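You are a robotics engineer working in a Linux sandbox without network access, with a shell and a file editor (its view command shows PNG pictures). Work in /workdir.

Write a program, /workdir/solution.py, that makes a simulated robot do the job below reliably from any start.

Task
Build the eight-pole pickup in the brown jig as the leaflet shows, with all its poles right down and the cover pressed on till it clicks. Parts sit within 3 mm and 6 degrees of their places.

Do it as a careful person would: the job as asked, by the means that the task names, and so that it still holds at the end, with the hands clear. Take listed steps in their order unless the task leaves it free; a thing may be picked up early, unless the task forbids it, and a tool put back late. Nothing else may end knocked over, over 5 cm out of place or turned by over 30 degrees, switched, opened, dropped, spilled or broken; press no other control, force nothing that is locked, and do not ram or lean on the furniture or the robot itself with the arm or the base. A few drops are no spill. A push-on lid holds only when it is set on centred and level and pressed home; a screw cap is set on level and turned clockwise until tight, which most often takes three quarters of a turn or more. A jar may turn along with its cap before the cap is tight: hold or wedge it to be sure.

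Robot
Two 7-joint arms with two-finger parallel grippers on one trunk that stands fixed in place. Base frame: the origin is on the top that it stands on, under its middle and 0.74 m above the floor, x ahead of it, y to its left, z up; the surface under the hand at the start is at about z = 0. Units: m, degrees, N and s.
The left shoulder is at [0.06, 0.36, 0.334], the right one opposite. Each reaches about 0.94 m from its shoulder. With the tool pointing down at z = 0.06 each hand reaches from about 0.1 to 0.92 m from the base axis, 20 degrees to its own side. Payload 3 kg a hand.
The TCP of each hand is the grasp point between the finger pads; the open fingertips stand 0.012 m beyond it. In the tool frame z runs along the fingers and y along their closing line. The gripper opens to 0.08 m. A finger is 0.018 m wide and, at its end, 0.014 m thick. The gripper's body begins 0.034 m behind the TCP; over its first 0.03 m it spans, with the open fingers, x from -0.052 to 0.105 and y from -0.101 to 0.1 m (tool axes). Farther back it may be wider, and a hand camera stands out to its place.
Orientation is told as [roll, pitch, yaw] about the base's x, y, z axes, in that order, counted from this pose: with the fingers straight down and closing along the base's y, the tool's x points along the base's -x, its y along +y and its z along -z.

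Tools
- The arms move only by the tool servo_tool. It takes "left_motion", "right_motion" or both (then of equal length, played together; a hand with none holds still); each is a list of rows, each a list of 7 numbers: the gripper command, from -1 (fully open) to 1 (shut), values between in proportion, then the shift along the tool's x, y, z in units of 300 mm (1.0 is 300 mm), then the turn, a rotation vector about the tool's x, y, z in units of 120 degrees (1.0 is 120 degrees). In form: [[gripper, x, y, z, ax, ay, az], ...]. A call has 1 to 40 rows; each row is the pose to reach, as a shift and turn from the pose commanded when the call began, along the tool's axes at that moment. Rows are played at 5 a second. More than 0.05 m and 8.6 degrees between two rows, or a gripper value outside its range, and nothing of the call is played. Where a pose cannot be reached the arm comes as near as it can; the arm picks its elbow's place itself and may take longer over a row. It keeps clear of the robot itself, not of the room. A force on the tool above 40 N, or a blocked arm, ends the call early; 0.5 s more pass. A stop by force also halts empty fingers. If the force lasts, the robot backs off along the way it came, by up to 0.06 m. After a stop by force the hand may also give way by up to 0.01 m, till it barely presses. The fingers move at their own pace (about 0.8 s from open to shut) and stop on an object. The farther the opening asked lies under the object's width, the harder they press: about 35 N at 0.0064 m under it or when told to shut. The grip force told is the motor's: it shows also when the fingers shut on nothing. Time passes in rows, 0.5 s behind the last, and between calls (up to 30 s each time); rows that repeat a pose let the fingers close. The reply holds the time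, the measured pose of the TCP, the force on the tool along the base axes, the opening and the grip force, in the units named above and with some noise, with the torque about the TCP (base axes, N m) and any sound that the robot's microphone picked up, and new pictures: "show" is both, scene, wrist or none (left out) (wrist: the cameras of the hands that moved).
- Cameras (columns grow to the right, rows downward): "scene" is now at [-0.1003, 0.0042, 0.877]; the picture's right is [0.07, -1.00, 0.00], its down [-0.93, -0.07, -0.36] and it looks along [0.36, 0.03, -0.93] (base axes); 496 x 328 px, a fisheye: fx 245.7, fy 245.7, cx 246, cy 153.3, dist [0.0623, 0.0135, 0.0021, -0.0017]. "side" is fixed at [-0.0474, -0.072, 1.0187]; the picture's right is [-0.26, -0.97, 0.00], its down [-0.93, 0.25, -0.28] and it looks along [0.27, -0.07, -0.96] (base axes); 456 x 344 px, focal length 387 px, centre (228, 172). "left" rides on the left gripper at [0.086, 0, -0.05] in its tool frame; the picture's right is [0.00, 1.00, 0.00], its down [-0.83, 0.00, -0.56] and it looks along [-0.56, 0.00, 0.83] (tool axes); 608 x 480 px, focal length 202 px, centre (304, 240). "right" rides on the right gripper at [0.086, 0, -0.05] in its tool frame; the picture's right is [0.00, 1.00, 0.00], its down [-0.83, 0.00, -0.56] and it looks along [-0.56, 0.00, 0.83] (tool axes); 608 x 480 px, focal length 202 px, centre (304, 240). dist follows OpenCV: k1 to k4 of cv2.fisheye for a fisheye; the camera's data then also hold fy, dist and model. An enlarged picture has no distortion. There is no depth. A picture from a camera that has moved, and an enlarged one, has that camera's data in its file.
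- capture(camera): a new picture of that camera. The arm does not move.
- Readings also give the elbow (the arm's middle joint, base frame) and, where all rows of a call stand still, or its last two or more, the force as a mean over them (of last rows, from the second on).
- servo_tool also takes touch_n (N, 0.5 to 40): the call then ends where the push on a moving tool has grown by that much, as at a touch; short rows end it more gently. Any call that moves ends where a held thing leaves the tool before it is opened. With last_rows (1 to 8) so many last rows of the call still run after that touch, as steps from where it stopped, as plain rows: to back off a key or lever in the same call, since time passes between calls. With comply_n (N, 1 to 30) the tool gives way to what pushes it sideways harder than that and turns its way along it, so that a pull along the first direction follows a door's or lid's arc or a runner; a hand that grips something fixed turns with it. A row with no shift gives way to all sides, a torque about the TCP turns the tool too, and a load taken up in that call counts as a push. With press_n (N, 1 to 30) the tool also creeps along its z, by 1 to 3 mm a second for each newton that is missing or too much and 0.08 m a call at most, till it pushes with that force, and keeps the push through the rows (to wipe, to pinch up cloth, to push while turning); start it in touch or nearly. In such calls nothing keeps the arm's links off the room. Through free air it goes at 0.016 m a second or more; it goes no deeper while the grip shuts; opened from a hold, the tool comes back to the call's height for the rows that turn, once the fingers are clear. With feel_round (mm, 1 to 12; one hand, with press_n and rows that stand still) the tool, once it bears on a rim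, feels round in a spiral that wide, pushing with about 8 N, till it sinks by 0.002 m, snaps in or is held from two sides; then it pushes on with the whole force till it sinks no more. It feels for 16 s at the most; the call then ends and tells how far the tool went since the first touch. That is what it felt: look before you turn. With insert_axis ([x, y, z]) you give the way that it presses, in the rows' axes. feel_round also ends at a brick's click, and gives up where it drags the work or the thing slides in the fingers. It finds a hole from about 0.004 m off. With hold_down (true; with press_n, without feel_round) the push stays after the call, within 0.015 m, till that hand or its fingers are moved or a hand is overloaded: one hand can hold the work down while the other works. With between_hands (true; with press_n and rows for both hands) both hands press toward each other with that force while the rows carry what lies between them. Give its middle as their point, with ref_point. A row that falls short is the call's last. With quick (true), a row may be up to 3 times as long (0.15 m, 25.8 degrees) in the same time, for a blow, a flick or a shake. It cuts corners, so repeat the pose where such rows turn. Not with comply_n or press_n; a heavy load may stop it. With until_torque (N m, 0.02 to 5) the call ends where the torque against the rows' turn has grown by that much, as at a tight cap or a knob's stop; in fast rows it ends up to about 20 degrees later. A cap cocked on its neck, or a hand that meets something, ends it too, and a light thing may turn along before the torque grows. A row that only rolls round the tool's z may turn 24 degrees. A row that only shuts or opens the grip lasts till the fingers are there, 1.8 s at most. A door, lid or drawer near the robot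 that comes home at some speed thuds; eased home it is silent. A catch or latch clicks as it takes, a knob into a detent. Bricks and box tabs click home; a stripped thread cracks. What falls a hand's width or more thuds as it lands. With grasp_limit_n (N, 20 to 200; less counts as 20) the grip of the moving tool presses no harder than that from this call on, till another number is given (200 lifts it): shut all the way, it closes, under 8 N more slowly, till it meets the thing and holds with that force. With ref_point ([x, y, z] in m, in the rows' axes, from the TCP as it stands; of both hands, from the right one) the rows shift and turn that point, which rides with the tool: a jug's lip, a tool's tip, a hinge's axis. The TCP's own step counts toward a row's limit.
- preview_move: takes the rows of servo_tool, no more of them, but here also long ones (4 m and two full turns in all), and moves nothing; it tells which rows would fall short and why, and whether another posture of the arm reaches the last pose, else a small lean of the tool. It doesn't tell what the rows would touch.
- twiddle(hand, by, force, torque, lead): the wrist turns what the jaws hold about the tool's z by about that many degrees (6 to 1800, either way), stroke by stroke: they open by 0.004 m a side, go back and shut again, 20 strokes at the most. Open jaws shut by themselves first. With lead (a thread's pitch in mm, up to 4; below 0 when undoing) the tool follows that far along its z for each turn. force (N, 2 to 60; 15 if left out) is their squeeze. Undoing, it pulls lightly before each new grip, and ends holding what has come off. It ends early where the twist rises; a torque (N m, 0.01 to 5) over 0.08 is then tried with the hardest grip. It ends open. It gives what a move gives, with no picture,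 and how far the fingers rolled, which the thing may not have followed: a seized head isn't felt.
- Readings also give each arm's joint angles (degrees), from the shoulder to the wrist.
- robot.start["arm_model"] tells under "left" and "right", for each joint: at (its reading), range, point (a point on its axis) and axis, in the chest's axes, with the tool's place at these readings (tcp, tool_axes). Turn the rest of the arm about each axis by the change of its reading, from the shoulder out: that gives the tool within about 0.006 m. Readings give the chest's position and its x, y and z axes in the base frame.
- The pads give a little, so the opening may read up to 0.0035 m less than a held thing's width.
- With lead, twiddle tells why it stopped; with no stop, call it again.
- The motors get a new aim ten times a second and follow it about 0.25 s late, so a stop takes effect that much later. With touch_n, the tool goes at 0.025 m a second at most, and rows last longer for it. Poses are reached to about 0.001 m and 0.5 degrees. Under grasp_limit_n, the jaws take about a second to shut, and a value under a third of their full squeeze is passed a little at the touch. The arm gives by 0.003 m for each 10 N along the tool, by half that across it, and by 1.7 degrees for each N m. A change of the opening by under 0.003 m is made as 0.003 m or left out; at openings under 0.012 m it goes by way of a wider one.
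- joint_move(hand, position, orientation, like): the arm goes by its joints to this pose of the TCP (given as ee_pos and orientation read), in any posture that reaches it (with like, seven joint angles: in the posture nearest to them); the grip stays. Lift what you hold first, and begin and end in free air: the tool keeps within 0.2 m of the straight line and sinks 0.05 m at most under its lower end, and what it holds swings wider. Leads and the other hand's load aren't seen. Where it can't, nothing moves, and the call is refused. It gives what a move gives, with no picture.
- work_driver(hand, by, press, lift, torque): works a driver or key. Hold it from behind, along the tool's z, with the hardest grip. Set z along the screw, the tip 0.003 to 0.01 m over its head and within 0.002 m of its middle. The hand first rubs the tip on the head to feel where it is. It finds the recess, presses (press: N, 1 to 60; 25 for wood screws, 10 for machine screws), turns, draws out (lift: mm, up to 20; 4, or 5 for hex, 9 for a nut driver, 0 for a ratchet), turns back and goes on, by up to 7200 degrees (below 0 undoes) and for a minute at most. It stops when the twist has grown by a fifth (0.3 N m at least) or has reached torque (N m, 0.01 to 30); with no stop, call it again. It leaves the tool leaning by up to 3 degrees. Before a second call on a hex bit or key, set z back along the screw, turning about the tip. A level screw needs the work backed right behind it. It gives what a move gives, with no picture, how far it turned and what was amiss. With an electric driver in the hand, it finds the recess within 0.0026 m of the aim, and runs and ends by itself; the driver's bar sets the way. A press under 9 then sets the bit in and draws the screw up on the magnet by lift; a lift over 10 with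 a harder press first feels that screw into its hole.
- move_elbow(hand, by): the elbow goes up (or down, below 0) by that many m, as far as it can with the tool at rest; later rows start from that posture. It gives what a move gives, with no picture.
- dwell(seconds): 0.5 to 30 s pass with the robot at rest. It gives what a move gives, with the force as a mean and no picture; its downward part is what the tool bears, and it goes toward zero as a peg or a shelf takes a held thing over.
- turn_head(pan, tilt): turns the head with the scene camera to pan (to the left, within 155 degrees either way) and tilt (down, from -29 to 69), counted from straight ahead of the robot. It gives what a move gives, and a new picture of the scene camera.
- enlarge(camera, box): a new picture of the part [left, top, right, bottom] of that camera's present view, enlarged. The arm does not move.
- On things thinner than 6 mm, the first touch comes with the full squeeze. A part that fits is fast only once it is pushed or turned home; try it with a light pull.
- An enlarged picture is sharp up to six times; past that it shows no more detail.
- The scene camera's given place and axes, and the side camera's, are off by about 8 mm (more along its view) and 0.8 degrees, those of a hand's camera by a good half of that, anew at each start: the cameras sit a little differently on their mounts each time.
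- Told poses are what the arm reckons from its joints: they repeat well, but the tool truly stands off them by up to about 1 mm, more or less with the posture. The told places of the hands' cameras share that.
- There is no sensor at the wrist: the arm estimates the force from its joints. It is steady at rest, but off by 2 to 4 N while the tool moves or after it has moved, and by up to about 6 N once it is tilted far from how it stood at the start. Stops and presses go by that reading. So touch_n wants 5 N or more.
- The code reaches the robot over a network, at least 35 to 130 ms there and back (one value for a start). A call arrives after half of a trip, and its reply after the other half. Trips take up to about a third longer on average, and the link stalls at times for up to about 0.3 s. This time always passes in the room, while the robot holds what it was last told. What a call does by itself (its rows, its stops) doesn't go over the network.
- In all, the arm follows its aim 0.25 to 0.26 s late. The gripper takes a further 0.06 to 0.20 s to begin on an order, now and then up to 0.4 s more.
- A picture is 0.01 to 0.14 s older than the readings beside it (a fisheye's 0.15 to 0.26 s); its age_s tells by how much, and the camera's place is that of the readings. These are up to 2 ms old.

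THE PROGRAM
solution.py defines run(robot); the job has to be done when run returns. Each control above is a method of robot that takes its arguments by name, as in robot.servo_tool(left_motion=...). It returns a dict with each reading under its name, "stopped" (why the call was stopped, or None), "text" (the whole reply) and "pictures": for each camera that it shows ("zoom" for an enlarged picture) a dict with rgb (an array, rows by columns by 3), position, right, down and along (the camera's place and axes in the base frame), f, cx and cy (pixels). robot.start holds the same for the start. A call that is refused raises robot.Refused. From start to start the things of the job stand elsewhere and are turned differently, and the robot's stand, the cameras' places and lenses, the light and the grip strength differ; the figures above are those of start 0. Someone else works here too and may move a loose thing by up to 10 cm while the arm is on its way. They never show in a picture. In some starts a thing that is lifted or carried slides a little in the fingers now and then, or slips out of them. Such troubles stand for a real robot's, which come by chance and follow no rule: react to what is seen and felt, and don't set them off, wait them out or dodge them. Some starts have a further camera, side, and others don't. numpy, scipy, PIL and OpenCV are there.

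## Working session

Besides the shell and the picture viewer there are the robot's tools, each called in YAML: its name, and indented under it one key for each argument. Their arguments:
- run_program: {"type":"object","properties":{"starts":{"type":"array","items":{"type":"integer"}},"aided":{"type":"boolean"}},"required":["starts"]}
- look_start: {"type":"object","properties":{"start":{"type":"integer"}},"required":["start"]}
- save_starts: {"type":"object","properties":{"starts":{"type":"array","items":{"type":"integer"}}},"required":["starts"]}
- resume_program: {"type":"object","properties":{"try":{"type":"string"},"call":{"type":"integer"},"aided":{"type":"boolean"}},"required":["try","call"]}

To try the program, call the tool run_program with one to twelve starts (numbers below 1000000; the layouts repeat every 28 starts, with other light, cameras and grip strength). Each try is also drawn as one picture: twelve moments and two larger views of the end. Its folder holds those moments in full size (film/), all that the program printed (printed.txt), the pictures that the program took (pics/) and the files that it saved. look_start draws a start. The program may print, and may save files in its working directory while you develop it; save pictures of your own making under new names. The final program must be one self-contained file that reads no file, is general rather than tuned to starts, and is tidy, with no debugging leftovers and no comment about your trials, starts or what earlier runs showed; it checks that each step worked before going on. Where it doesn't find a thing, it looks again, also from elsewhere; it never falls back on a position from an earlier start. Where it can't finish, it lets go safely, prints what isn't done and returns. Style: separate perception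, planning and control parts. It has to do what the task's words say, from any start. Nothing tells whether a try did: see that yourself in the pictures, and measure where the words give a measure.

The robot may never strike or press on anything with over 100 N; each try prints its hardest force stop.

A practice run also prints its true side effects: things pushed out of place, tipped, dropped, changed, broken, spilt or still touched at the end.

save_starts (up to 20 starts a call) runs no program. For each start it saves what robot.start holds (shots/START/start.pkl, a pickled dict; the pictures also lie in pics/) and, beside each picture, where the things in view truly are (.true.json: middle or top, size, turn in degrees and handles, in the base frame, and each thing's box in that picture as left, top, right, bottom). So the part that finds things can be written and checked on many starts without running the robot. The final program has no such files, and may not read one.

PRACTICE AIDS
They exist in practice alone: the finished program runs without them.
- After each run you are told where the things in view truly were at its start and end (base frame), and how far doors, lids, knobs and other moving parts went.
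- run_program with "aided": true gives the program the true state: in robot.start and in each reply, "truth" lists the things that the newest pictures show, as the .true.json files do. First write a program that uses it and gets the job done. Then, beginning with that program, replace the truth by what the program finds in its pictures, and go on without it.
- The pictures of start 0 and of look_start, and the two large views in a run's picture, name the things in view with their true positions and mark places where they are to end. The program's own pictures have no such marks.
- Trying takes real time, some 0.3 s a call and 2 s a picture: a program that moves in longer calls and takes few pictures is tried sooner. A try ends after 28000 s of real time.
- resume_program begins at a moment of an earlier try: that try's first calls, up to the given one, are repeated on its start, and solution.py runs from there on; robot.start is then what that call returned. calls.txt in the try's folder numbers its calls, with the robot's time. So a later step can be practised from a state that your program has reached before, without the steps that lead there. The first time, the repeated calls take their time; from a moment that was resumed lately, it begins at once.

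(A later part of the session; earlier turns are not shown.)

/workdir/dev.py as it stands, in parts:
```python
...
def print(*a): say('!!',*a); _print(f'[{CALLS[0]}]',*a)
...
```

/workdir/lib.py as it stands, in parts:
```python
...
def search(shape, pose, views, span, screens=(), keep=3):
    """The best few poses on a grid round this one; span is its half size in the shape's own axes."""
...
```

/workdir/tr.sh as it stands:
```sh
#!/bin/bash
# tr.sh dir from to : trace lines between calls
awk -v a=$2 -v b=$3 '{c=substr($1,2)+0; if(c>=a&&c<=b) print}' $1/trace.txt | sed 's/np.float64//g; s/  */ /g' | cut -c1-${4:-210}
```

View /workdir/runs/030_start116/film.png

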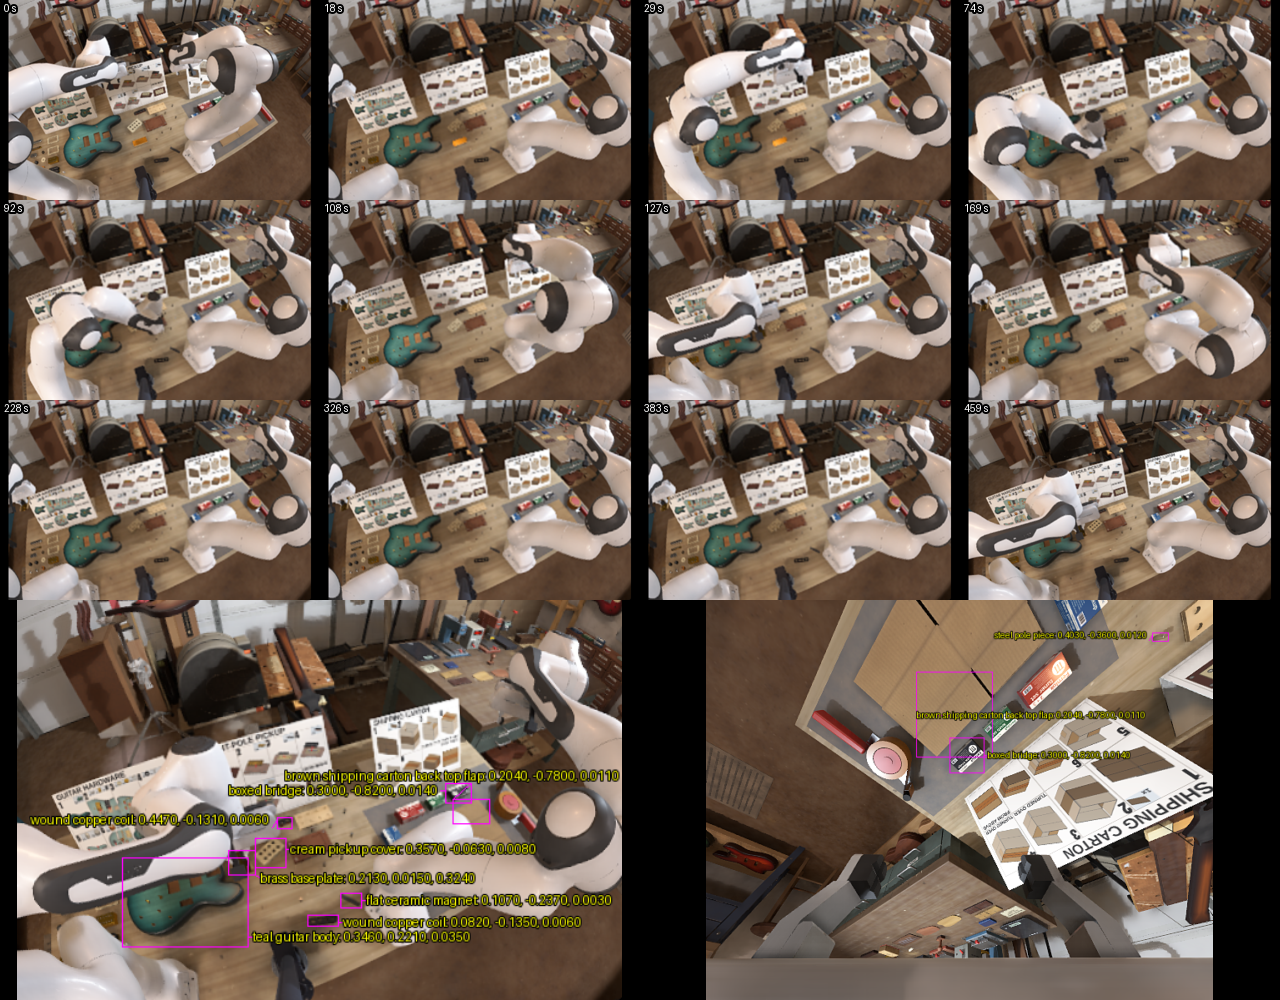

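```bash
cd /workdir && ./tr.sh runs/030_start120 66 115 200 | grep -v "follow" ; echo ....; ./tr.sh runs/030_start120 178 215 200 | grep -v "follow"; echo; echo 115; ./tr.sh runs/030_start115 308 322 200 | grep -v "follow"
```

```text
[66] seated_fit baseplate sup 0.76 n 373 moved [-0.17 -0.11 0.4 -0. -0.08 -0.01] f 529
[66] SITS baseplate True rel [-0.32 0.09 0. ]
[66] MOVE magnet ('left', 'magnet', 'seat', 6.4, '[ 149. -246. 18. -107. -27. 0.]', (22.8), '[ 326. -172. 38. -90. -27. 0.]')
[69] l jump t=91 [ 148. -246. 146. -108. -27. 0.] True q [ 53. 24. 29. 130. 16. 5. -46.] dq 1 w 53.4 
[70] l jump t=92 [ 149. -246. 55. -108. -27. 0.] True q [ 56. 38. 26. 126. 13. -4. -47.] dq 2 w 53.4 
[72] arrived q [ 56. 38. 26. 126. 13. -4. -47.] planned [ 56. 44. 25. 124. 9. -8. -45.] clear [6.]
[73] sighting magnet sup 0.65 n 170 moved [ 0.21 2.21 -0.89 -0. -0. 0.42] f 1211
[77] fit magnet sup 0.51 n 66 moved [-0.15 -0.21 0.33 0.05 -0.03 -0.43] f 1211
[79] l jump t=102 [ 326. -172. 59. -90. -27. 0.] True q [ 34. 36. 28. 130. 3. -6. -39.] dq 2 w 10.5 
[81] arrived q [ 34. 36. 28. 130. 3. -6. -39.] planned [ 35. 40. 26. 129. 4. -8. -41.] clear [88.]
[82] sighting jig sup 0.55 n 442 moved [ 0.27 -0.56 -0.19 0. -0. 0.15] f 380
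[83] sighting baseplate sup 0.67 n 340 moved [-0.06 0.38 0.03 -0. 0. -0.13] f 871
[83] fit magnet sup 0.50 n 70 moved [-0.54 0.05 -3.54 0. 7.61 -0.19] f 871
[86] l jump t=109 [ 218. -215. 154. -89. -31. 0.] True q [ 44. 22. 28. 136. -1. -5. -19.] dq 3 w 10.5 
[87] l jump t=110 [ 200. -147. 63. -89. -31. 0.] True q [ 51. 31. 19. 145. -6. -23. -17.] dq 1 w 10.5 
[89] arrived q [ 51. 31. 19. 145. -6. -23. -17.] planned [ 53. 39. 17. 142. -4. -28. -21.] clear [58.]
[94] sighting magnet sup 0.76 n 170 moved [-0.7 -1.07 -0.94 0. -0. -0.9 ] f 1140
[94] !! Setback: the magnet is held so that it cannot be set in.
[94] MOVE magnet ('left', 'magnet', 'seat', 0.2, '[ 199. -171. 15. -91. -0. 0.]', (22.8), '[ 327. -194. 35. -90. 0. -0.]')
[95] l jump t=121 [ 218. -215. 147. -89. -31. -0.] True q [ 45. 23. 27. 136. -8. -6. -14.] dq 4 w 19.5 
[96] l jump t=123 [ 198. -172. 53. -91. 0. -0.] True q [ 77. 29. -2. 126. 2. 25. -17.] dq 0 w 19.5 
[98] arrived q [ 77. 29. -2. 126. 2. 25. -17.] planned [ 77. 34. -1. 125. 2. 21. -17.] clear [63.]
[99] sighting magnet sup 0.72 n 127 moved [ 2.89 -1.04 2.63 0. 0. 0.1 ] f 857
[103] fit magnet sup 0.51 n 73 moved [-3.35 -0.07 -0.62 0.01 0.05 -0. ] f 761
[106] arrived q [ 67. 36. -3. 112. 3. 32. -27.] planned [ 64. 38. 0. 111. -0. 31. -25.] clear [113.]
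[107] sighting jig sup 0.61 n 397 moved [-0.86 0.6 0.47 0. 0. -0.16] f 424
[108] sighting baseplate sup 0.77 n 180 moved [-0.58 0.31 0.75 0. -0. 0.1 ] f 615
[108] fit magnet sup 0.80 n 72 moved [-0.72 0.13 1.2 -0.02 0.31 0.1 ] f 615
[111] ENTER magnet True lift 3.0 off [-0.09 -0.86 3.19]
[114] sighting jig sup 0.56 n 403 moved [ 0.37 0.12 0.32 0. 0.01 -0.01] f 400
[115] sighting baseplate sup 0.75 n 227 moved [-0.6 -0.3 0.54 0. 0. 0.09] f 707
[115] seated_fit magnet sup 0.82 n 115 moved [ 1.29 -0.04 -0.86 -0.8 -0.98 -0.16] f 707
[115] SITS magnet True rel [ 0.43 -0.07 -0. ]
[115] MOVE coil ('left', 'coil', 'seat', 0.4, '[ 216. -274. 19. -136. -0. 0.]', (33.5), '[ 314. -196. 48. -90. -0. -0.]')
....
[180] sighting jig sup 0.67 n 330 moved [0.2 0.12 0.41 0. 0. 0.01] f 534
[181] sighting coil sup 0.49 n 109 moved [-0.82 -0.11 0.79 0. -0. 0.09] f 1211
[181] seated_fit pole sup 0.79 n 46 moved [-0.23 0.06 0. -0. -0. 0. ] f 1211
[181] SITS pole True rel [-0.23 0.06 0. ]
[181] MOVE pole ('left', 'pole', 'seat', 0.1, '[ 400. -151. 27. -60. -0. 0.]', (20.5), '[ 314. -187. 55. -74. -0. -0.]')
[183] arrived q [ 62. 35. -6. 112. 6. 33. -8.] planned [ 58. 39. -2. 111. 2. 30. -5.] clear [122.]
[184] sighting pole sup 0.58 n 78 moved [ 0.99 1.49 0.23 -0. 0. -0. ] f 1211
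[184] !! Setback: the pole has to be taken in another way.
[184] MOVE pole ('left', 'pole', 'seat', 0.1, '[ 402. -151. 27. -45. 0. 0.]', (20.5), '[ 314. -187. 55. -59. -0. -0.]')
[186] arrived q [ 65. 35. -9. 112. 9. 33. 5.] planned [ 56. 39. -0. 111. 0. 30. 11.] clear [122.]
[187] sighting pole sup 0.55 n 79 moved [ 0.03 0.14 0.21 0. 0. -0. ] f 1212
[188] sighting pole sup 0.49 n 78 moved [ 1.81 -0.06 0.23 0. 0. -0. ] f 1212
[188] !! Setback: the pole has to be taken in another way.
[188] MOVE pole ('left', 'pole', 'seat', 0.2, '[ 402. -151. 27. 30. 0. 0.]', (20.5), '[ 314. -187. 55. 31. 0. -0.]')
[190] arrived q [ 78. 38. -22. 111. 24. 35. 70.] planned [ 55. 39. 1. 111. -1. 30. 87.] clear [117.]
[191] sighting pole sup 0.55 n 79 moved [ 0.13 0.45 0.19 0. 0. -0. ] f 1211
[195] fit pole sup 0.73 n 51 moved [-1.71 0.03 1.26 0.09 0.12 -0. ] f 1211
[198] arrived q [ 88. 35. -23. 114. 23. 36. 80.] planned [ 66. 34. -1. 115. 1. 31. 95.] clear [84.]
[199] sighting jig sup 0.58 n 366 moved [ 0.57 0.33 0.75 -0. -0. -0.02] f 463
[200] sighting coil sup 0.62 n 214 moved [ 0.56 -0.6 0.72 -0. -0. -0.04] f 770
[200] fit pole sup 0.57 n 51 moved [-1.33 -0.03 1.19 0.03 0.19 0. ] f 770
[202] ENTER pole True lift 9.5 off [-0.24 -0.12 9.7 ]
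[205] sighting jig sup 0.50 n 355 moved [-0.36 0.59 0.47 -0. 0. -0.02] f 446
[206] sighting coil sup 0.49 n 149 moved [ 0.03 -0.52 0.56 -0. 0. 0.06] f 1090
[206] seated_fit pole sup 0.62 n 46 moved [-0.08 0.01 0. -0. -0. 0. ] f 1090
[206] SITS pole True rel [ 0.03 -0.07 -0. ]
[206] MOVE pole ('left', 'pole', 'seat', 0.2, '[ 283. -273. 27. -0. -0. 0.]', (20.5), '[ 314. -205. 55. 0. 0. -0.]')
[208] arrived q [ 85. 44. -16. 97. 17. 41. 60.] planned [70. 47. 1. 96. -1. 37. 71.] clear [31.]
[209] sighting pole sup 0.53 n 79 moved [ 2.37 0.23 0.22 0. 0. -0. ] f 1212
[210] sighting jig sup 0.54 n 303 moved [-0.25 0.58 0.58 -0. -0.01 -0.15] f 457
[210] !! Setback: the pole has to be taken in another way.
[210] MOVE pole ('left', 'pole', 'seat', 0.2, '[ 286. -273. 27. 15. 0. 0.]', (20.5), '[ 314. -205. 55. 15. 0. 0.]')
[212] arrived q [ 87. 45. -19. 97. 20. 41. 73.] planned [68. 47. 2. 96. -3. 37. 87.] clear [30.]
[213] sighting pole sup 0.59 n 79 moved [-0.29 0.24 0.22 0. 0. -0. ] f 1211
[214] sighting jig sup 0.59 n 342 moved [-0.24 0.84 0.29 -0. 0. 0.23] f 497

115
[308] ENTER pole True lift 9.5 off [-0.28 -0.16 9.2 ]
[311] sighting jig sup 0.54 n 371 moved [-0.37 0.05 -0.08 0. 0. 0.04] f 479
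[312] sighting coil sup 0.38 n 145 moved [ 0.12 0.18 -0.42 -0. -0. 0.04] f 1212
[312] seated_fit pole sup 0.68 n 46 moved [ 0.53 -0. -0. -0. 0. 0. ] f 1212
[312] SITS pole True rel [-0.13 0.52 0. ]
[312] MOVE pole ('left', 'pole', 'seat', 1.1, '[ 463. -307. 28. -0. -10. 0.]', (20.5), '[ 337. -285. 56. 0. -10. 0.]')
[314] arrived q [ 79. 65. -29. 65. 22. 51. 53.] planned [ 61. 64. -2. 64. -10. 48. 67.] clear [95.]
[315] sighting pole sup 0.67 n 58 moved [ 1.04 0.09 -0.06 -0. 0. -0. ] f 1212
[315] !! Setback: the pole has to be taken in another way.
[315] MOVE pole ('left', 'pole', 'seat', 2.4, '[ 464. -307. 33. -15. -20. -0.]', (20.5), '[ 337. -285. 61. -45. -20. 0.]')
[317] arrived q [ 84. 62. -31. 77. 19. 34. 41.] planned [ 71. 61. -14. 75. -6. 32. 55.] clear [72.]
[318] sighting pole sup 0.76 n 57 moved [-0.28 0.3 -0.1 0. 0. 0. ] f 1212
[322] fit pole sup 0.65 n 34 moved [ 0.22 -0.16 0.03 -0.09 0.08 -0. ] f 1212
```

```bash
cd /workdir && grep "MOVE\|!!" runs/030_start114/trace.txt | cut -c1-200; ./tr.sh runs/030_start114 166 178 220; ./tr.sh runs/030_start114 272 278 220; echo 122; ./tr.sh runs/030_start122 88 96 220; echo 133;  grep "MOVE\|!!" runs/030_start133/trace.txt | cut -c1-200 | tail -7
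```

```text
[45] MOVE baseplate ('left', 'baseplate', 'seat', 1.3, '[ 231. -263.   15. -135.  -10.    0.]', np.float64(57.6), '[ 325. -396.   29.  -90.  -10.    0.]')
[72] MOVE magnet ('right', 'magnet', 'relay', 13.6, '[  95. -512.   18. -101.   48.    0.]', np.float64(22.8), '[ 256. -259.   19.   45.   45.    0.]')
[93] MOVE magnet ('left', 'magnet', 'seat', 3.7, '[ 239. -275.   17. -135.  -10.    0.]', np.float64(22.8), '[ 324. -394.   36.  -91.  -10.    0.]')
[117] MOVE coil ('left', 'coil', 'drag', 11.5, '[ 201. -381.   26.  161.  -22.    0.]', 36.0, '[ 225. -384.   26. -149.  -22.    0.]')
[129] MOVE coil ('right', 'coil', 'relay', 15.6, '[ 219. -402.   22.  -72.   48.    0.]', np.float64(33.5), '[ 259. -254.   23.    0.   45.    0.]')
[151] MOVE coil ('left', 'coil', 'seat', 3.6, '[ 240. -255.   20.  179.   10.   -0.]', np.float64(33.5), '[ 313. -394.   49.   89.   10.    0.]')
[174] !! Setback: the left arm was stopped on its way, or its load has slipped.
[234] MOVE coil ('left', 'coil', 'relay', 1.0, '[ 312. -376.   41.  -91.    0.    2.]', np.float64(33.5), '[ 227. -267.   19. -135.   -0.    0.]')
[249] MOVE coil ('left', 'coil', 'seat', 0.9, '[ 220. -275.   20. -135.  -10.   -0.]', np.float64(33.5), '[ 313. -394.   49.  -91.  -10.   -0.]')
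[268] MOVE coil ('right', 'coil', 'relay', 19.7, '[ 195. -528.   22. -104.   40.    0.]', np.float64(33.5), '[ 213. -368.   22.  -45.   40.   -0.]')
[277] !! Setback: the coil is not where it was.
[331] MOVE coil ('right', 'coil', 'seat', 8.2, '[ 111. -603.   22. -104.   30.    0.]', np.float64(33.5), '[ 336. -415.   50.  -91.   30.   -0.]')
[356] MOVE pole ('right', 'pole', 'seat', 2.9, '[ 385. -458.   30.  -15.   30.    0.]', np.float64(20.5), '[ 314. -367.   58.   14.   30.    0.]')
[374] MOVE pole ('right', 'pole', 'seat', 2.8, '[ 335. -314.   30.   15.   30.    0.]', np.float64(20.5), '[ 313. -386.   58.  -15.   30.   -0.]')
[395] MOVE pole ('right', 'pole', 'seat', 2.7, '[ 323. -578.   29.  -45.   20.    0.]', np.float64(20.5), '[ 312. -405.   57.  -16.   20.   -0.]')
[415] MOVE pole ('right', 'pole', 'seat', 2.5, '[ 411. -608.   29.   -0.   20.    0.]', np.float64(20.5), '[ 312. -424.   57.   -1.   20.   -0.]')
[434] MOVE pole ('right', 'pole', 'seat', 2.6, '[ 424. -543.   29. -105.   20.    0.]', np.float64(20.5), '[ 337. -368.   57.   14.   20.   -0.]')
[460] MOVE pole ('left', 'pole', 'seat', 3.5, '[ 244. -333.   28. -135.  -10.    0.]', np.float64(20.5), '[ 337. -386.   56. -106.  -10.   -0.]')
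[483] MOVE pole ('right', 'pole', 'seat', 6.1, '[ 256. -491.   30.  -30.   30.    0.]', np.float64(20.5), '[ 336. -405.   58.   14.   30.   -0.]')
[505] MOVE pole ('right', 'pole', 'seat', 3.0, '[ 244. -536.   30.  -15.   30.    0.]', np.float64(20.5), '[ 337. -425.   58.   -0.   30.   -0.]')
[523] MOVE cover ('left', 'cover', 'seat', 5.6, '[ 405. -279.   23.  105.   20.    0.]', np.float64(62.4), '[ 325. -375.   45.   89.   20.    0.]')
[582] !! The pickup is built.
[166] l follow t=289 [ 239.1 -254.4 20.5 179.1 9.9 -0.1] err [-0.22 0.06 0.11] F [-0.6 1. 0.5] w 21.1 
[167] fit coil sup 0.60 n 196 moved [-0. 0.16 -0.14 0.02 0.23 -0.05] f 559
[168] l follow t=290 [ 239.4 -254.3 62. 179.1 9.9 -0.1] err [0.08 0.17 0.32] F [0.1 2. 0.1] w 21.1 
[170] l follow t=294 [ 313.4 -394.2 62.1 89.4 10.1 -0.1] err [0.73 0.16 0.4 ] F [-0.3 1.2 0.3] w 0.0 NO stopped in row 13 (left hand): the held thing left the tool; the commanded pose is now the measured one 
[171] l follow t=295 [ 313.4 -394.2 62.1 89.6 10.2 -0.1] err [0. 0. 0.] F [-0.3 1.7 0.6] w 0.0 
[172] l follow t=297 [ 313.4 -394.2 62. 89.6 10.1 -0.1] err [ 0. 0. -0.1] F [-0.4 1.6 0.6] w 34.0 
[173] l follow t=299 [ 313.4 -394.4 75.9 89.6 10.2 -0.1] err [ 0.02 -0.2 0.02] F [-0.1 1.4 -0.5] w 34.0 
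[174] l follow t=300 [ 313.5 -394. 100.8 89.6 10.2 -0.1] err [ 0.1 0.4 -0.1] F [-0.6 1.7 0.4] w 34.0 
[174] !! Setback: the left arm was stopped on its way, or its load has slipped.
[175] SHORT 7 [ 280. -100. 330. 0. -0. 0.] row 5, 6, 7 (row 5: joint 2, 7 at its end (1 is at the shoulder); short by 0.017 m and 119.0 degrees; another posture of the arm reaches the last pose)
[176] SHORT 12 [ 280. -100. 330. 0. -0. 0.] row 7, 8, 9, 10, 11, 12 (row 7: joint 7 at its end (1 is at the shoulder); short by 0.013 m and 124.0 degrees; another posture of the arm reaches the last pose)
[177] l jump t=301 [ 312. -386. 122. 105. 10. 3.] True q [ 56. 56. 22. 70. -19. 48. -176.] dq 1 w 34.0 
[178] l jump t=303 [ 309. -338. 197. 166. 2. 7.] True q [ 53. 41. 22. 84. -16. 52. -116.] dq 1 w 34.0 
[272] r jump t=441 [ 350. -500. 330. -0. 15. -0.] True q [-23. -32. 1. 148. -6. 78. -20.] dq 0 w 29.2 
[276] r follow t=445 [ 193.9 -528.7 57.3 -104.3 40. -0.1] err [-0.85 -0.4 -0.3 ] F [-0.1 0.5 -0.2] w 33.1 
[276] arrived q [-45. 6. -19. 165. 36. 48. 6.] planned [-104. 18. 34. 164. 21. 36. 15.] clear [37.]
[277] sighting coil sup 0.05 n 281 moved [ 3.74 -4.2 0.27 0. -0. 3.77] f 584
[277] !! Setback: the coil is not where it was.
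122
[88] l follow t=115 [ 324.7 -195. 53. -90.1 -0.1 0.2] err [-0.14 -0.27 0.46] F [-0.9 -1.5 0.9] w 18.7 
[89] sighting jig sup 0.60 n 371 moved [-0.78 0.13 -0.29 0. 0.01 -0.05] f 414
[90] sighting baseplate sup 0.67 n 251 moved [ 0.39 0.23 -0.33 0. 0. 0.17] f 732
[90] seated_fit magnet sup 0.78 n 160 moved [-0.6 -0.13 1.15 -1.85 1.07 -0.09] f 732
[90] SITS magnet True rel [ 0.65 -0.08 -0. ]
[90] MOVE coil ('left', 'coil', 'seat', 0.5, '[ 187. -238. 19. -148. -0. 0.]', (33.5), '[ 313. -195. 48. -90. -0. -0.]')
[94] l follow t=119 [ 187.4 -237.5 52.8 -148.1 -0.3 -0.3] err [0.25 0.93 0.29] F [ 0.2 -0.5 -1.2] w 33.8 
[94] arrived q [ 58. 38. 20. 112. -21. 34. -56.] planned [ 77. 40. 1. 111. -1. 29. -69.] clear [15.]
[95] sighting coil sup 0.02 n 292 moved [-0.31 1.46 0.18 -0. -0. 2.85] f 644
[95] !! Setback: the coil is not where it was.
133
[242] MOVE pole ('right', 'pole', 'seat', 4.6, '[ 405. -510.   29.   30.   20.    0.]', np.float64(20.5), '[ 337. -325.   57.   -0.   20.   -0.]')
[273] MOVE pole ('right', 'pole', 'seat', 3.3, '[ 269. -498.   30.  -30.   30.    0.]', np.float64(20.5), '[ 336. -306.   58.  -30.   30.    0.]')
[298] MOVE pole ('right', 'pole', 'seat', 7.4, '[ 186. -496.   33.  -45.   30.    0.]', np.float64(20.5), '[ 336. -287.   61.  -30.   30.    0.]')
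[330] MOVE pole ('right', 'pole', 'relay', 13.2, '[ 116. -250.   29.   60.   56.    0.]', np.float64(20.5), '[ 317. -160.   30.   60.   45.   -0.]')
[348] MOVE pole ('right', 'pole', 'seat', 1.5, '[ 320. -154.   29.   30.   20.    0.]', np.float64(20.5), '[ 336. -267.   57.   30.   20.   -0.]')
[367] MOVE cover ('left', 'cover', 'seat', 3.1, '[ 235. -189.   16. -176.   -0.    0.]', np.float64(62.4), '[ 325. -296.   37.  -90.   -0.    0.]')
[396] !! The pickup is built.
```

```bash
cd /workdir && ./tr.sh runs/030_start114 523 584 200 | cut -c1-220
```

```text
[523] sighting coil sup 0.57 n 65 moved [ 0.59 0.26 -0.35 -0. 0. -0.01] f 1212
[523] seated_fit pole sup 0.80 n 46 moved [ 0.5 0.25 0. -0. 0. 0. ] f 1212
[523] SITS pole True rel [-0.25 0.5 0. ]
[523] MOVE cover ('left', 'cover', 'seat', 5.6, '[ 405. -279. 23. 105. 20. 0.]', (62.4), '[ 325. -375. 45. 89. 20. 0.]')
[525] r follow t=824 [ 349.7 -501.1 329.9 -0.2 15.2 0. ] err [-0.3 -1.1 -0.1] F [ 1.5 -0.8 1. ] w 16.4 
[526] r jump t=826 [ 226. -782. 439. -45. 0. 0.] True q [ 9. -46. -57. 121. -36. 89. 8.] dq 2 w 16.4 
[527] l jump t=829 [ 279. -100. 330. 0. 0. 0.] True q [ 47. -6. 17. 126. 2. 60. 63.] dq 2 w 16.2 
[528] SHORT 9 [ 405. -279. 75. 105. 20. 0.] row 5, 6, 7, 8, 9 (row 5: the arm would meet the robot's body; short by 0.013 m and 86.0 degrees; another posture of the arm reaches the last pose)
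[529] SHORT 13 [ 405. -279. 75. 105. 20. 0.] row 7, 8, 9, 11, 12, 13 (row 7: the arm would meet the robot's body; short by 0.01 m and 85.0 degrees; another posture of the arm reaches the last pose)
[530] l jump t=830 [ 290. -116. 320. -15. -1. -1.] True q [ 47. -3. 17. 124. 1. 58. 48.] dq 0 w 16.2 
[531] l jump t=832 [ 329. -172. 272. -75. -6. 0.] True q [ 45. 10. 18. 118. -2. 48. -11.] dq 2 w 16.2 
[532] l jump t=835 [ 362. -219. 212. -136. -5. 9.] True q [ 46. 22. 17. 111. -6. 37. -69.] dq 2 w 16.2 
[533] l jump t=837 [ 388. -256. 141. 165. 8. 14.] True q [ 46. 35. 16. 105. -10. 27. -128.] dq 2 w 16.2 
[534] l jump t=839 [ 405. -279. 63. 105. 20. 0.] True q [ 48. 47. 14. 98. -11. 17. -189.] dq 0 w 16.2 
[536] l follow t=841 [ 405. -278.6 62.7 104.9 20. 0.2] err [-0.07 0.34 -0.41] F [-0.2 1.2 -0.2] w 62.6 
[536] arrived q [ 48. 47. 14. 98. -11. 16. -189.] planned [ 50. 52. 12. 96. -11. 14. -189.] clear [103.]
[537] sighting cover sup 0.84 n 270 moved [-0.56 0.23 -0.53 -0. 0. -0. ] f 605
[538] l follow t=843 [ 405.2 -280.3 33.7 104.9 20. 0.2] err [ 0.17 -0.61 -0.19] F [-0.2 0.3 -0.2] w 62.6 
[539] l follow t=844 [ 404.9 -280.1 23.4 104.9 20. 0.2] err [-0.13 -0.41 0.05] F [ 1. 1.2 -0.1] w 62.6 {'touch_n': 8.0} 
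[540] l follow t=846 [ 404.9 -280.2 23.5 104.9 20. 0.2] err [-0.12 -0.47 0.14] F [ 1.1 1.1 -0.1] w 50.4 
[541] fit cover sup 0.75 n 245 moved [ 0.02 0.01 0.37 -0.03 0.55 0.02] f 453
[542] l follow t=848 [ 404.7 -279.7 73.1 104.9 20. 0.2] err [-0.33 0.03 -0.08] F [-0.9 0.8 -1.9] w 50.4 
[544] l follow t=850 [ 325. -374.5 72.4 89.6 20.2 0.1] err [-0.32 0.36 -0.81] F [-1.4 0.3 -0.8] w 50.4 
[544] arrived q [ 54. 56. 20. 82. -15. 27. -196.] planned [ 52. 60. 22. 79. -21. 26. -193.] clear [62.]
[545] sighting jig sup 0.70 n 165 moved [-0.1 0.95 -0.43 0. -0. 0.48] f 450
[546] fit cover sup 0.75 n 245 moved [-0.28 -0.05 0.6 -0.05 0.3 0.08] f 448
[547] l follow t=852 [ 324. -375.5 66.3 90.1 19.5 0.1] err [-0.19 0.01 -0.37] F [ 0.3 0.6 -0.1] w 50.4 
[548] l follow t=854 [ 324.5 -376.1 45.3 90. 19.7 0.1] err [ 0.31 -0.59 4.63] F [1.1 0.7 0.3] w 50.4 {'touch_n': 6.0} NO stopped in row 8 (left hand): the force on the tool changed by as much as was a
[549] l follow t=856 [ 324.4 -376.1 45.3 90. 19.8 0.1] err [ 0.21 -0.59 4.63] F [-0.6 1.2 0.9] w 50.4 {'touch_n': 6.0} NO stopped in row 3 (left hand): the force on the tool changed by as much as was 
[549] ENTER cover True lift 0.0 off [ 0.21 -0.59 0.63]
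[550] l follow t=858 [ 324.8 -376.7 44.9 90. 19.9 0.1] err [ 0.49 -0.78 -0.4 ] F [-2. 6.2 16.4] w 50.4 {'press_n': 16.0} 
[551] l follow t=860 [ 324.9 -376.8 44.8 90.1 20.3 0.1] err [ 0.4 -1.03 -0.1 ] F [-3.8 8.7 25.1] w 50.4 {'press_n': 24.0} 
[552] l follow t=862 [ 325.1 -376.7 44.6 90.1 20.7 0.1] err [ 0.77 -1.2 -0.2 ] F [-4.4 7.7 30.8] w 50.4 {'press_n': 30.0} 
[553] l follow t=864 [ 325.2 -376.8 44.4 90. 20.9 -0.1] err [ 0.1 -0.1 1.8] F [-3.5 6.5 32.9] w 50.4 
[554] l follow t=866 [ 323.4 -373.7 53.5 90.1 19.7 0.1] err [ -1.75 3. -20.04] F [ 1. 0.6 -0.6] w 50.4 NO 
[555] l follow t=867 [ 325. -376.9 73.9 90.1 20.9 0.4] err [-0.15 -0.2 0.36] F [0.4 1.8 1.3] w 50.4 
[556] sighting jig sup 0.76 n 130 moved [ 0.06 0.06 -0.03 -0. -0. -0.19] f 458
[557] fit cover sup 0.75 n 245 moved [-0.11 0.01 0.76 0.12 -0.18 0.03] f 455
[558] l follow t=869 [ 324. -375.7 67. 91. 19.6 -0.2] err [ 0.19 -0.24 0.33] F [ 0.7 -0.1 -0.1] w 50.4 
[559] l follow t=870 [ 324.1 -375.8 66.8 91. 19.6 -0.2] err [ 0.29 -0.34 0.13] F [-0.5 1.4 0.3] w 50.4 
[560] l follow t=872 [ 323.8 -375.6 66.9 91. 19.6 -0.2] err [-0.01 -0.14 0.23] F [ 0.2 1.1 -0.6] w 50.4 
[561] l follow t=874 [ 323.9 -376.2 49.3 90.8 20.1 -0.2] err [ 0.09 -0.74 8.63] F [-0.2 2. -0.9] w 50.4 {'touch_n': 6.0} NO stopped in row 7 (left hand): the force on the tool changed by as much as wa
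[562] l follow t=875 [ 323.9 -375.2 45.3 90.9 19.5 0.1] err [0.09 0.26 4.63] F [-0.3 1.4 0.7] w 50.4 {'touch_n': 6.0} NO stopped in row 4 (left hand): the force on the tool changed by as much as was a
[563] l follow t=876 [ 323.9 -375.7 45.1 90.8 19.8 -0.1] err [ 0.09 -0.24 4.43] F [-0.5 1.9 2.1] w 50.4 {'touch_n': 6.0} NO stopped in row 3 (left hand): the force on the tool changed by as much as wa
[563] ENTER cover True lift 0.0 off [ 0.09 -0.24 0.43]
[564] l follow t=878 [ 324.5 -376.4 44.8 90.8 20. -0.1] err [ 0.67 -0.99 -0.3 ] F [-2.8 5.3 17.1] w 50.4 {'press_n': 16.0} 
[565] l follow t=881 [ 324.6 -376.7 44.7 90.8 20.4 -0.2] err [ 0.52 -1.09 -0.1 ] F [-1.6 4.9 24.1] w 50.4 {'press_n': 24.0} 
[566] l follow t=883 [ 324.8 -376.7 44.6 90.8 20.7 -0.2] err [ 0.44 -0.74 -0.1 ] F [-3.6 6.1 28.9] w 50.4 {'press_n': 30.0} 
[567] l follow t=885 [ 324.9 -376.8 44.5 90.8 20.7 -0.1] err [ 0.1 -0.1 1.9] F [-4.2 7.9 32.1] w 50.4 
[568] l follow t=886 [ 323. -373.7 54.5 90.8 19.8 -0.1] err [ -1.7 3. -19.11] F [-0.7 -0.3 -0.9] w 50.4 NO 
[569] l follow t=888 [ 325. -377.3 74. 90.8 20.5 -0.1] err [ 0.3 -0.6 0.39] F [-0.2 3.5 -1.4] w 50.4 
[570] sighting jig sup 0.72 n 130 moved [-0.07 -0.08 -0.22 0. -0. 0.08] f 458
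[571] fit cover sup 0.75 n 246 moved [-0.09 0.02 1. 0.13 -0.2 0.03] f 455
[572] l follow t=890 [ 324.5 -375.3 66.7 89. 19.8 -0.1] err [-0.12 0.32 0.03] F [-0.1 1.2 0.7] w 50.4 
[573] l follow t=891 [ 324.4 -375.7 67. 88.6 19.5 0.3] err [-0.22 -0.08 0.33] F [1.1 0.7 0.6] w 50.4 
[574] l follow t=892 [ 325. -376. 56.3 88.6 19.5 0.4] err [ 0.38 -0.38 15.63] F [-1.2 1.4 1.3] w 50.4 {'touch_n': 6.0} NO stopped in row 5 (left hand): the force on the tool changed by as much as was 
[575] l follow t=894 [ 324.6 -376. 56.2 88.6 19.4 0.4] err [-0.02 -0.38 15.53] F [-1.4 1.5 2.1] w 50.4 {'touch_n': 6.0} NO stopped in row 3 (left hand): the force on the tool changed by as much as was
[576] l follow t=897 [ 323.9 -375.2 45. 88.7 20. -0.4] err [ -0.7 0.8 -11.2] F [-0.3 2.1 0.3] w 50.4 {'press_n': 10.0, 'feel_round': 3} NO stopped in row 9 (left hand): it sank and bears again, or is 
[576] ENTER cover True lift 0.0 off [-0.72 0.42 0.33]
[577] l follow t=900 [ 324.5 -376.5 44.4 88.7 20.2 -0.5] err [ 0.64 -1.62 -0.6 ] F [-3.1 4.7 15.3] w 50.4 {'press_n': 16.0} 
[578] l follow t=902 [ 324.6 -376.9 44.2 88.6 20.6 -0.8] err [ 0.56 -1.11 -0.2 ] F [-2.4 5.7 23.8] w 50.4 {'press_n': 24.0} 
[579] HEARD snap
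[579] l follow t=904 [ 324.6 -376.4 43. 88.7 21. -0.5] err [ 0.36 -0.36 -1.2 ] F [-3.6 7.6 30.3] w 50.4 {'press_n': 30.0} {'heard': 'snap'}
[580] l follow t=907 [ 325. -376.1 43.3 88.8 20.9 -0.4] err [0.4 0.3 0.3] F [0.5 1.6 0.1] w 58.3 
[581] l follow t=908 [ 322.6 -373.8 44.1 88.8 20.2 -0.3] err [ -1.83 2.6 -19.29] F [-0.2 1. -0.2] w 58.3 NO 
[582] l follow t=909 [ 324.7 -376.8 63.1 88.8 20.8 -0.3] err [ 0.27 -0.4 -0.29] F [ 0. 0.9 -1. ] w 58.3 
[582] !! The pickup is built.
[583] SHORT 7 [ 280. -100. 330. 0. -0. 0.] row 5, 6, 7 (row 5: joint 2, 7 at its end (1 is at the shoulder); short by 0.02 m and 121.0 degrees; another posture of the arm reaches the last pose)
[584] SHORT 11 [ 280. -100. 330. 0. -0. 0.] row 7, 8, 9, 10, 11 (row 7: joint 2, 7 at its end (1 is at the shoulder); short by 0.015 m and 124.0 degrees; another posture of the arm reaches the last po
```

```bash
cd /workdir && cat > q6.py <<'EOF'
import glob,re
for f in sorted(glob.glob('runs/02[4-9]*/trace.txt')+glob.glob('runs/03*/trace.txt')):
    L=open(f).read().split('\n')
    idx=[i for i,l in enumerate(L) if 'MOVE cover' in l and "'cover', 'seat'" in l]
    if not idx: continue
    S=L[idx[-1]:]; m=re.findall(r"'\[([^\]]*)\]'",S[0])[-1].split()
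    ent=[l for l in S if 'ENTER cover' in l]
    snap=[i for i,l in enumerate(S) if 'HEARD snap' in l]
    fl=[l for l in S[snap[0]:] if 'follow' in l][0] if snap else ''
    F=re.search(r'F \[([^\]]*)\]',fl); o=re.search(r"\{'[a-z_]+': [\d.]+",fl)
    print(f[5:-10],'end',' '.join(m),'tries',len(ent),F and ' '.join(F.group(1).split()),o and o.group(0)[2:])
EOF
python3 q6.py
```

```text
024_start13 end 323. -195. 38. -90. -0. 0. tries 0 None None
024_start17 end 325. -195. 37. -90. -0. 0. tries 0 None None
024_start19 end 325. -195. 38. -90. -0. 0. tries 0 None None
024_start20 end 325. -195. 38. -90. -0. 0. tries 0 None None
024_start24 end 325. -195. 38. -90. -0. 0. tries 0 None None
024_start26 end 325. -195. 38. -90. -0. 0. tries 0 None None
025_start27 end 325. -194. 38. -90. 0. 0. tries 1 -5.7 13.2 27. press_n': 26.0
025_start30 end 326. -375. 45. 89. 30. 0. tries 1 -5.2 11.4 26. press_n': 26.0
025_start31 end 325. -296. 37. -90. 0. 0. tries 1 -7.9 19.1 29.6 press_n': 30.0
025_start32 end 326. -196. 37. -90. 0. -0. tries 1 -6.8 13.6 24.5 press_n': 26.0
025_start42 end 325. -395. 39. 90. 10. 0. tries 1 -6.8 14.6 25.7 press_n': 26.0
025_start49 end 324. -296. 38. -90. 0. -0. tries 3 -6.3 18.1 27. press_n': 26.0
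025_start50 end 326. -208. 39. 90. 10. -0. tries 1 -0.7 -2.1 20. press_n': 20.0
025_start53 end 325. -195. 38. -90. -0. 0. tries 1 -4.2 12. 25.6 press_n': 26.0
026_start33 end 326. -196. 37. -91. -0. -0. tries 1 -2.6 10.1 29.6 press_n': 30.0
026_start40 end 325. -195. 38. -91. -0. -0. tries 1 -6.6 10.9 24. press_n': 24.0
026_start41 end 325. -196. 37. -91. 0. -0. tries 1 -2.6 6.3 28.6 press_n': 30.0
026_start43 end 325. -196. 38. -90. -0. -0. tries 1 -3.1 9.5 22. press_n': 24.0
026_start45 end 325. -196. 38. -90. -0. -0. tries 1 -3.7 9. 31.5 press_n': 30.0
026_start47 end 324. -196. 38. -90. 0. -0. tries 1 -1.8 6.6 23.9 press_n': 24.0
026_start48 end 325. -196. 37. -91. 0. 0. tries 1 -4.1 9.5 24.4 press_n': 24.0
026_start51 end 326. -195. 38. -90. -0. -0. tries 1 -3.8 8.6 23.5 press_n': 24.0
026_start52 end 326. -195. 37. -90. -0. -0. tries 1 -3.8 7. 23.3 press_n': 24.0
026_start54 end 326. -196. 38. -90. -0. -0. tries 1 -5.4 10.5 24.7 press_n': 24.0
026_start56 end 326. -195. 37. -90. -0. -0. tries 1 -2.7 7.4 23.6 press_n': 24.0
026_start57 end 325. -196. 37. -90. 0. -0. tries 1 -3.2 8.1 24.3 press_n': 24.0
027_start58 end 325. -376. 45. 90. 20. 0. tries 1 -3. 10.3 23.4 press_n': 24.0
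027_start59 end 326. -296. 38. -90. 0. -0. tries 1 -4.3 9.2 23.1 press_n': 24.0
027_start61 end 325. -196. 37. -90. 0. -0. tries 1 -3.7 9.5 30. press_n': 30.0
027_start63 end 325. -197. 38. -90. -0. 0. tries 3 -3.4 4.8 23.6 press_n': 24.0
027_start66 end 325. -196. 37. -90. 0. -0. tries 1 -4.9 10.6 24.4 press_n': 24.0
027_start67 end 324. -196. 38. -90. -0. -0. tries 1 -3.5 9.5 29.9 press_n': 30.0
029_start101 end 326. -196. 38. -90. 0. -0. tries 1 -4.5 9.7 23. press_n': 24.0
029_start102 end 326. -195. 37. -90. 0. 0. tries 1 -2.4 8.9 22.9 press_n': 24.0
029_start103 end 326. -195. 37. -90. -0. -0. tries 1 -4.9 8.2 25.4 press_n': 24.0
029_start104 end 326. -196. 37. -90. 0. 0. tries 1 -3.8 8.9 24.4 press_n': 24.0
029_start105 end 326. -295. 38. -90. 0. 0. tries 1 -4.7 11.3 24. press_n': 24.0
029_start106 end 325. -205. 44. 90. 10. -0. tries 1 -3.5 -2.6 17.4 press_n': 16.0
029_start107 end 324. -197. 38. -90. -0. -0. tries 1 -3.8 7.8 23.5 press_n': 24.0
029_start108 end 325. -194. 37. -90. -0. 0. tries 1 -3.4 7.2 24.7 press_n': 24.0
029_start109 end 324. -196. 37. -90. 0. -0. tries 1 -4.1 10.7 29. press_n': 30.0
029_start110 end 325. -196. 37. -90. -0. -0. tries 1 -3.2 10.4 24.3 press_n': 24.0
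029_start111 end 325. -197. 37. -91. -0. -0. tries 1 -3.2 7.8 24.2 press_n': 24.0
029_start112 end 326. -197. 37. -90. -0. -0. tries 1 -4.3 8.5 24.9 press_n': 24.0
030_start113 end 325. -197. 38. -90. 0. -0. tries 1 -2.9 9.2 24.3 press_n': 24.0
030_start114 end 325. -375. 45. 89. 20. 0. tries 3 -3.6 7.6 30.3 press_n': 30.0
030_start115 end 325. -294. 37. -90. 0. 0. tries 1 -4.7 8.8 25.5 press_n': 24.0
030_start117 end 326. -195. 38. -90. -0. -0. tries 1 -4.7 7. 25.2 press_n': 24.0
030_start118 end 325. -197. 37. -90. 0. -0. tries 1 -3.3 8.6 24.2 press_n': 24.0
030_start119 end 325. -196. 37. -90. -0. 0. tries 1 -3.9 5.9 23.2 press_n': 24.0
030_start120 end 326. -196. 38. -90. -0. -0. tries 1 -3.6 9.4 24.7 press_n': 24.0
030_start121 end 325. -196. 38. -90. 0. -0. tries 1 -3.1 10.7 31. press_n': 30.0
030_start122 end 325. -195. 38. -90. 0. 0. tries 1 -3.5 9.1 24.4 press_n': 24.0
030_start129 end 325. -196. 37. -90. -0. 0. tries 1 -4.6 7.3 32.5 None
030_start133 end 325. -296. 37. -90. -0. 0. tries 1 -3.8 11.4 29.1 press_n': 30.0
```

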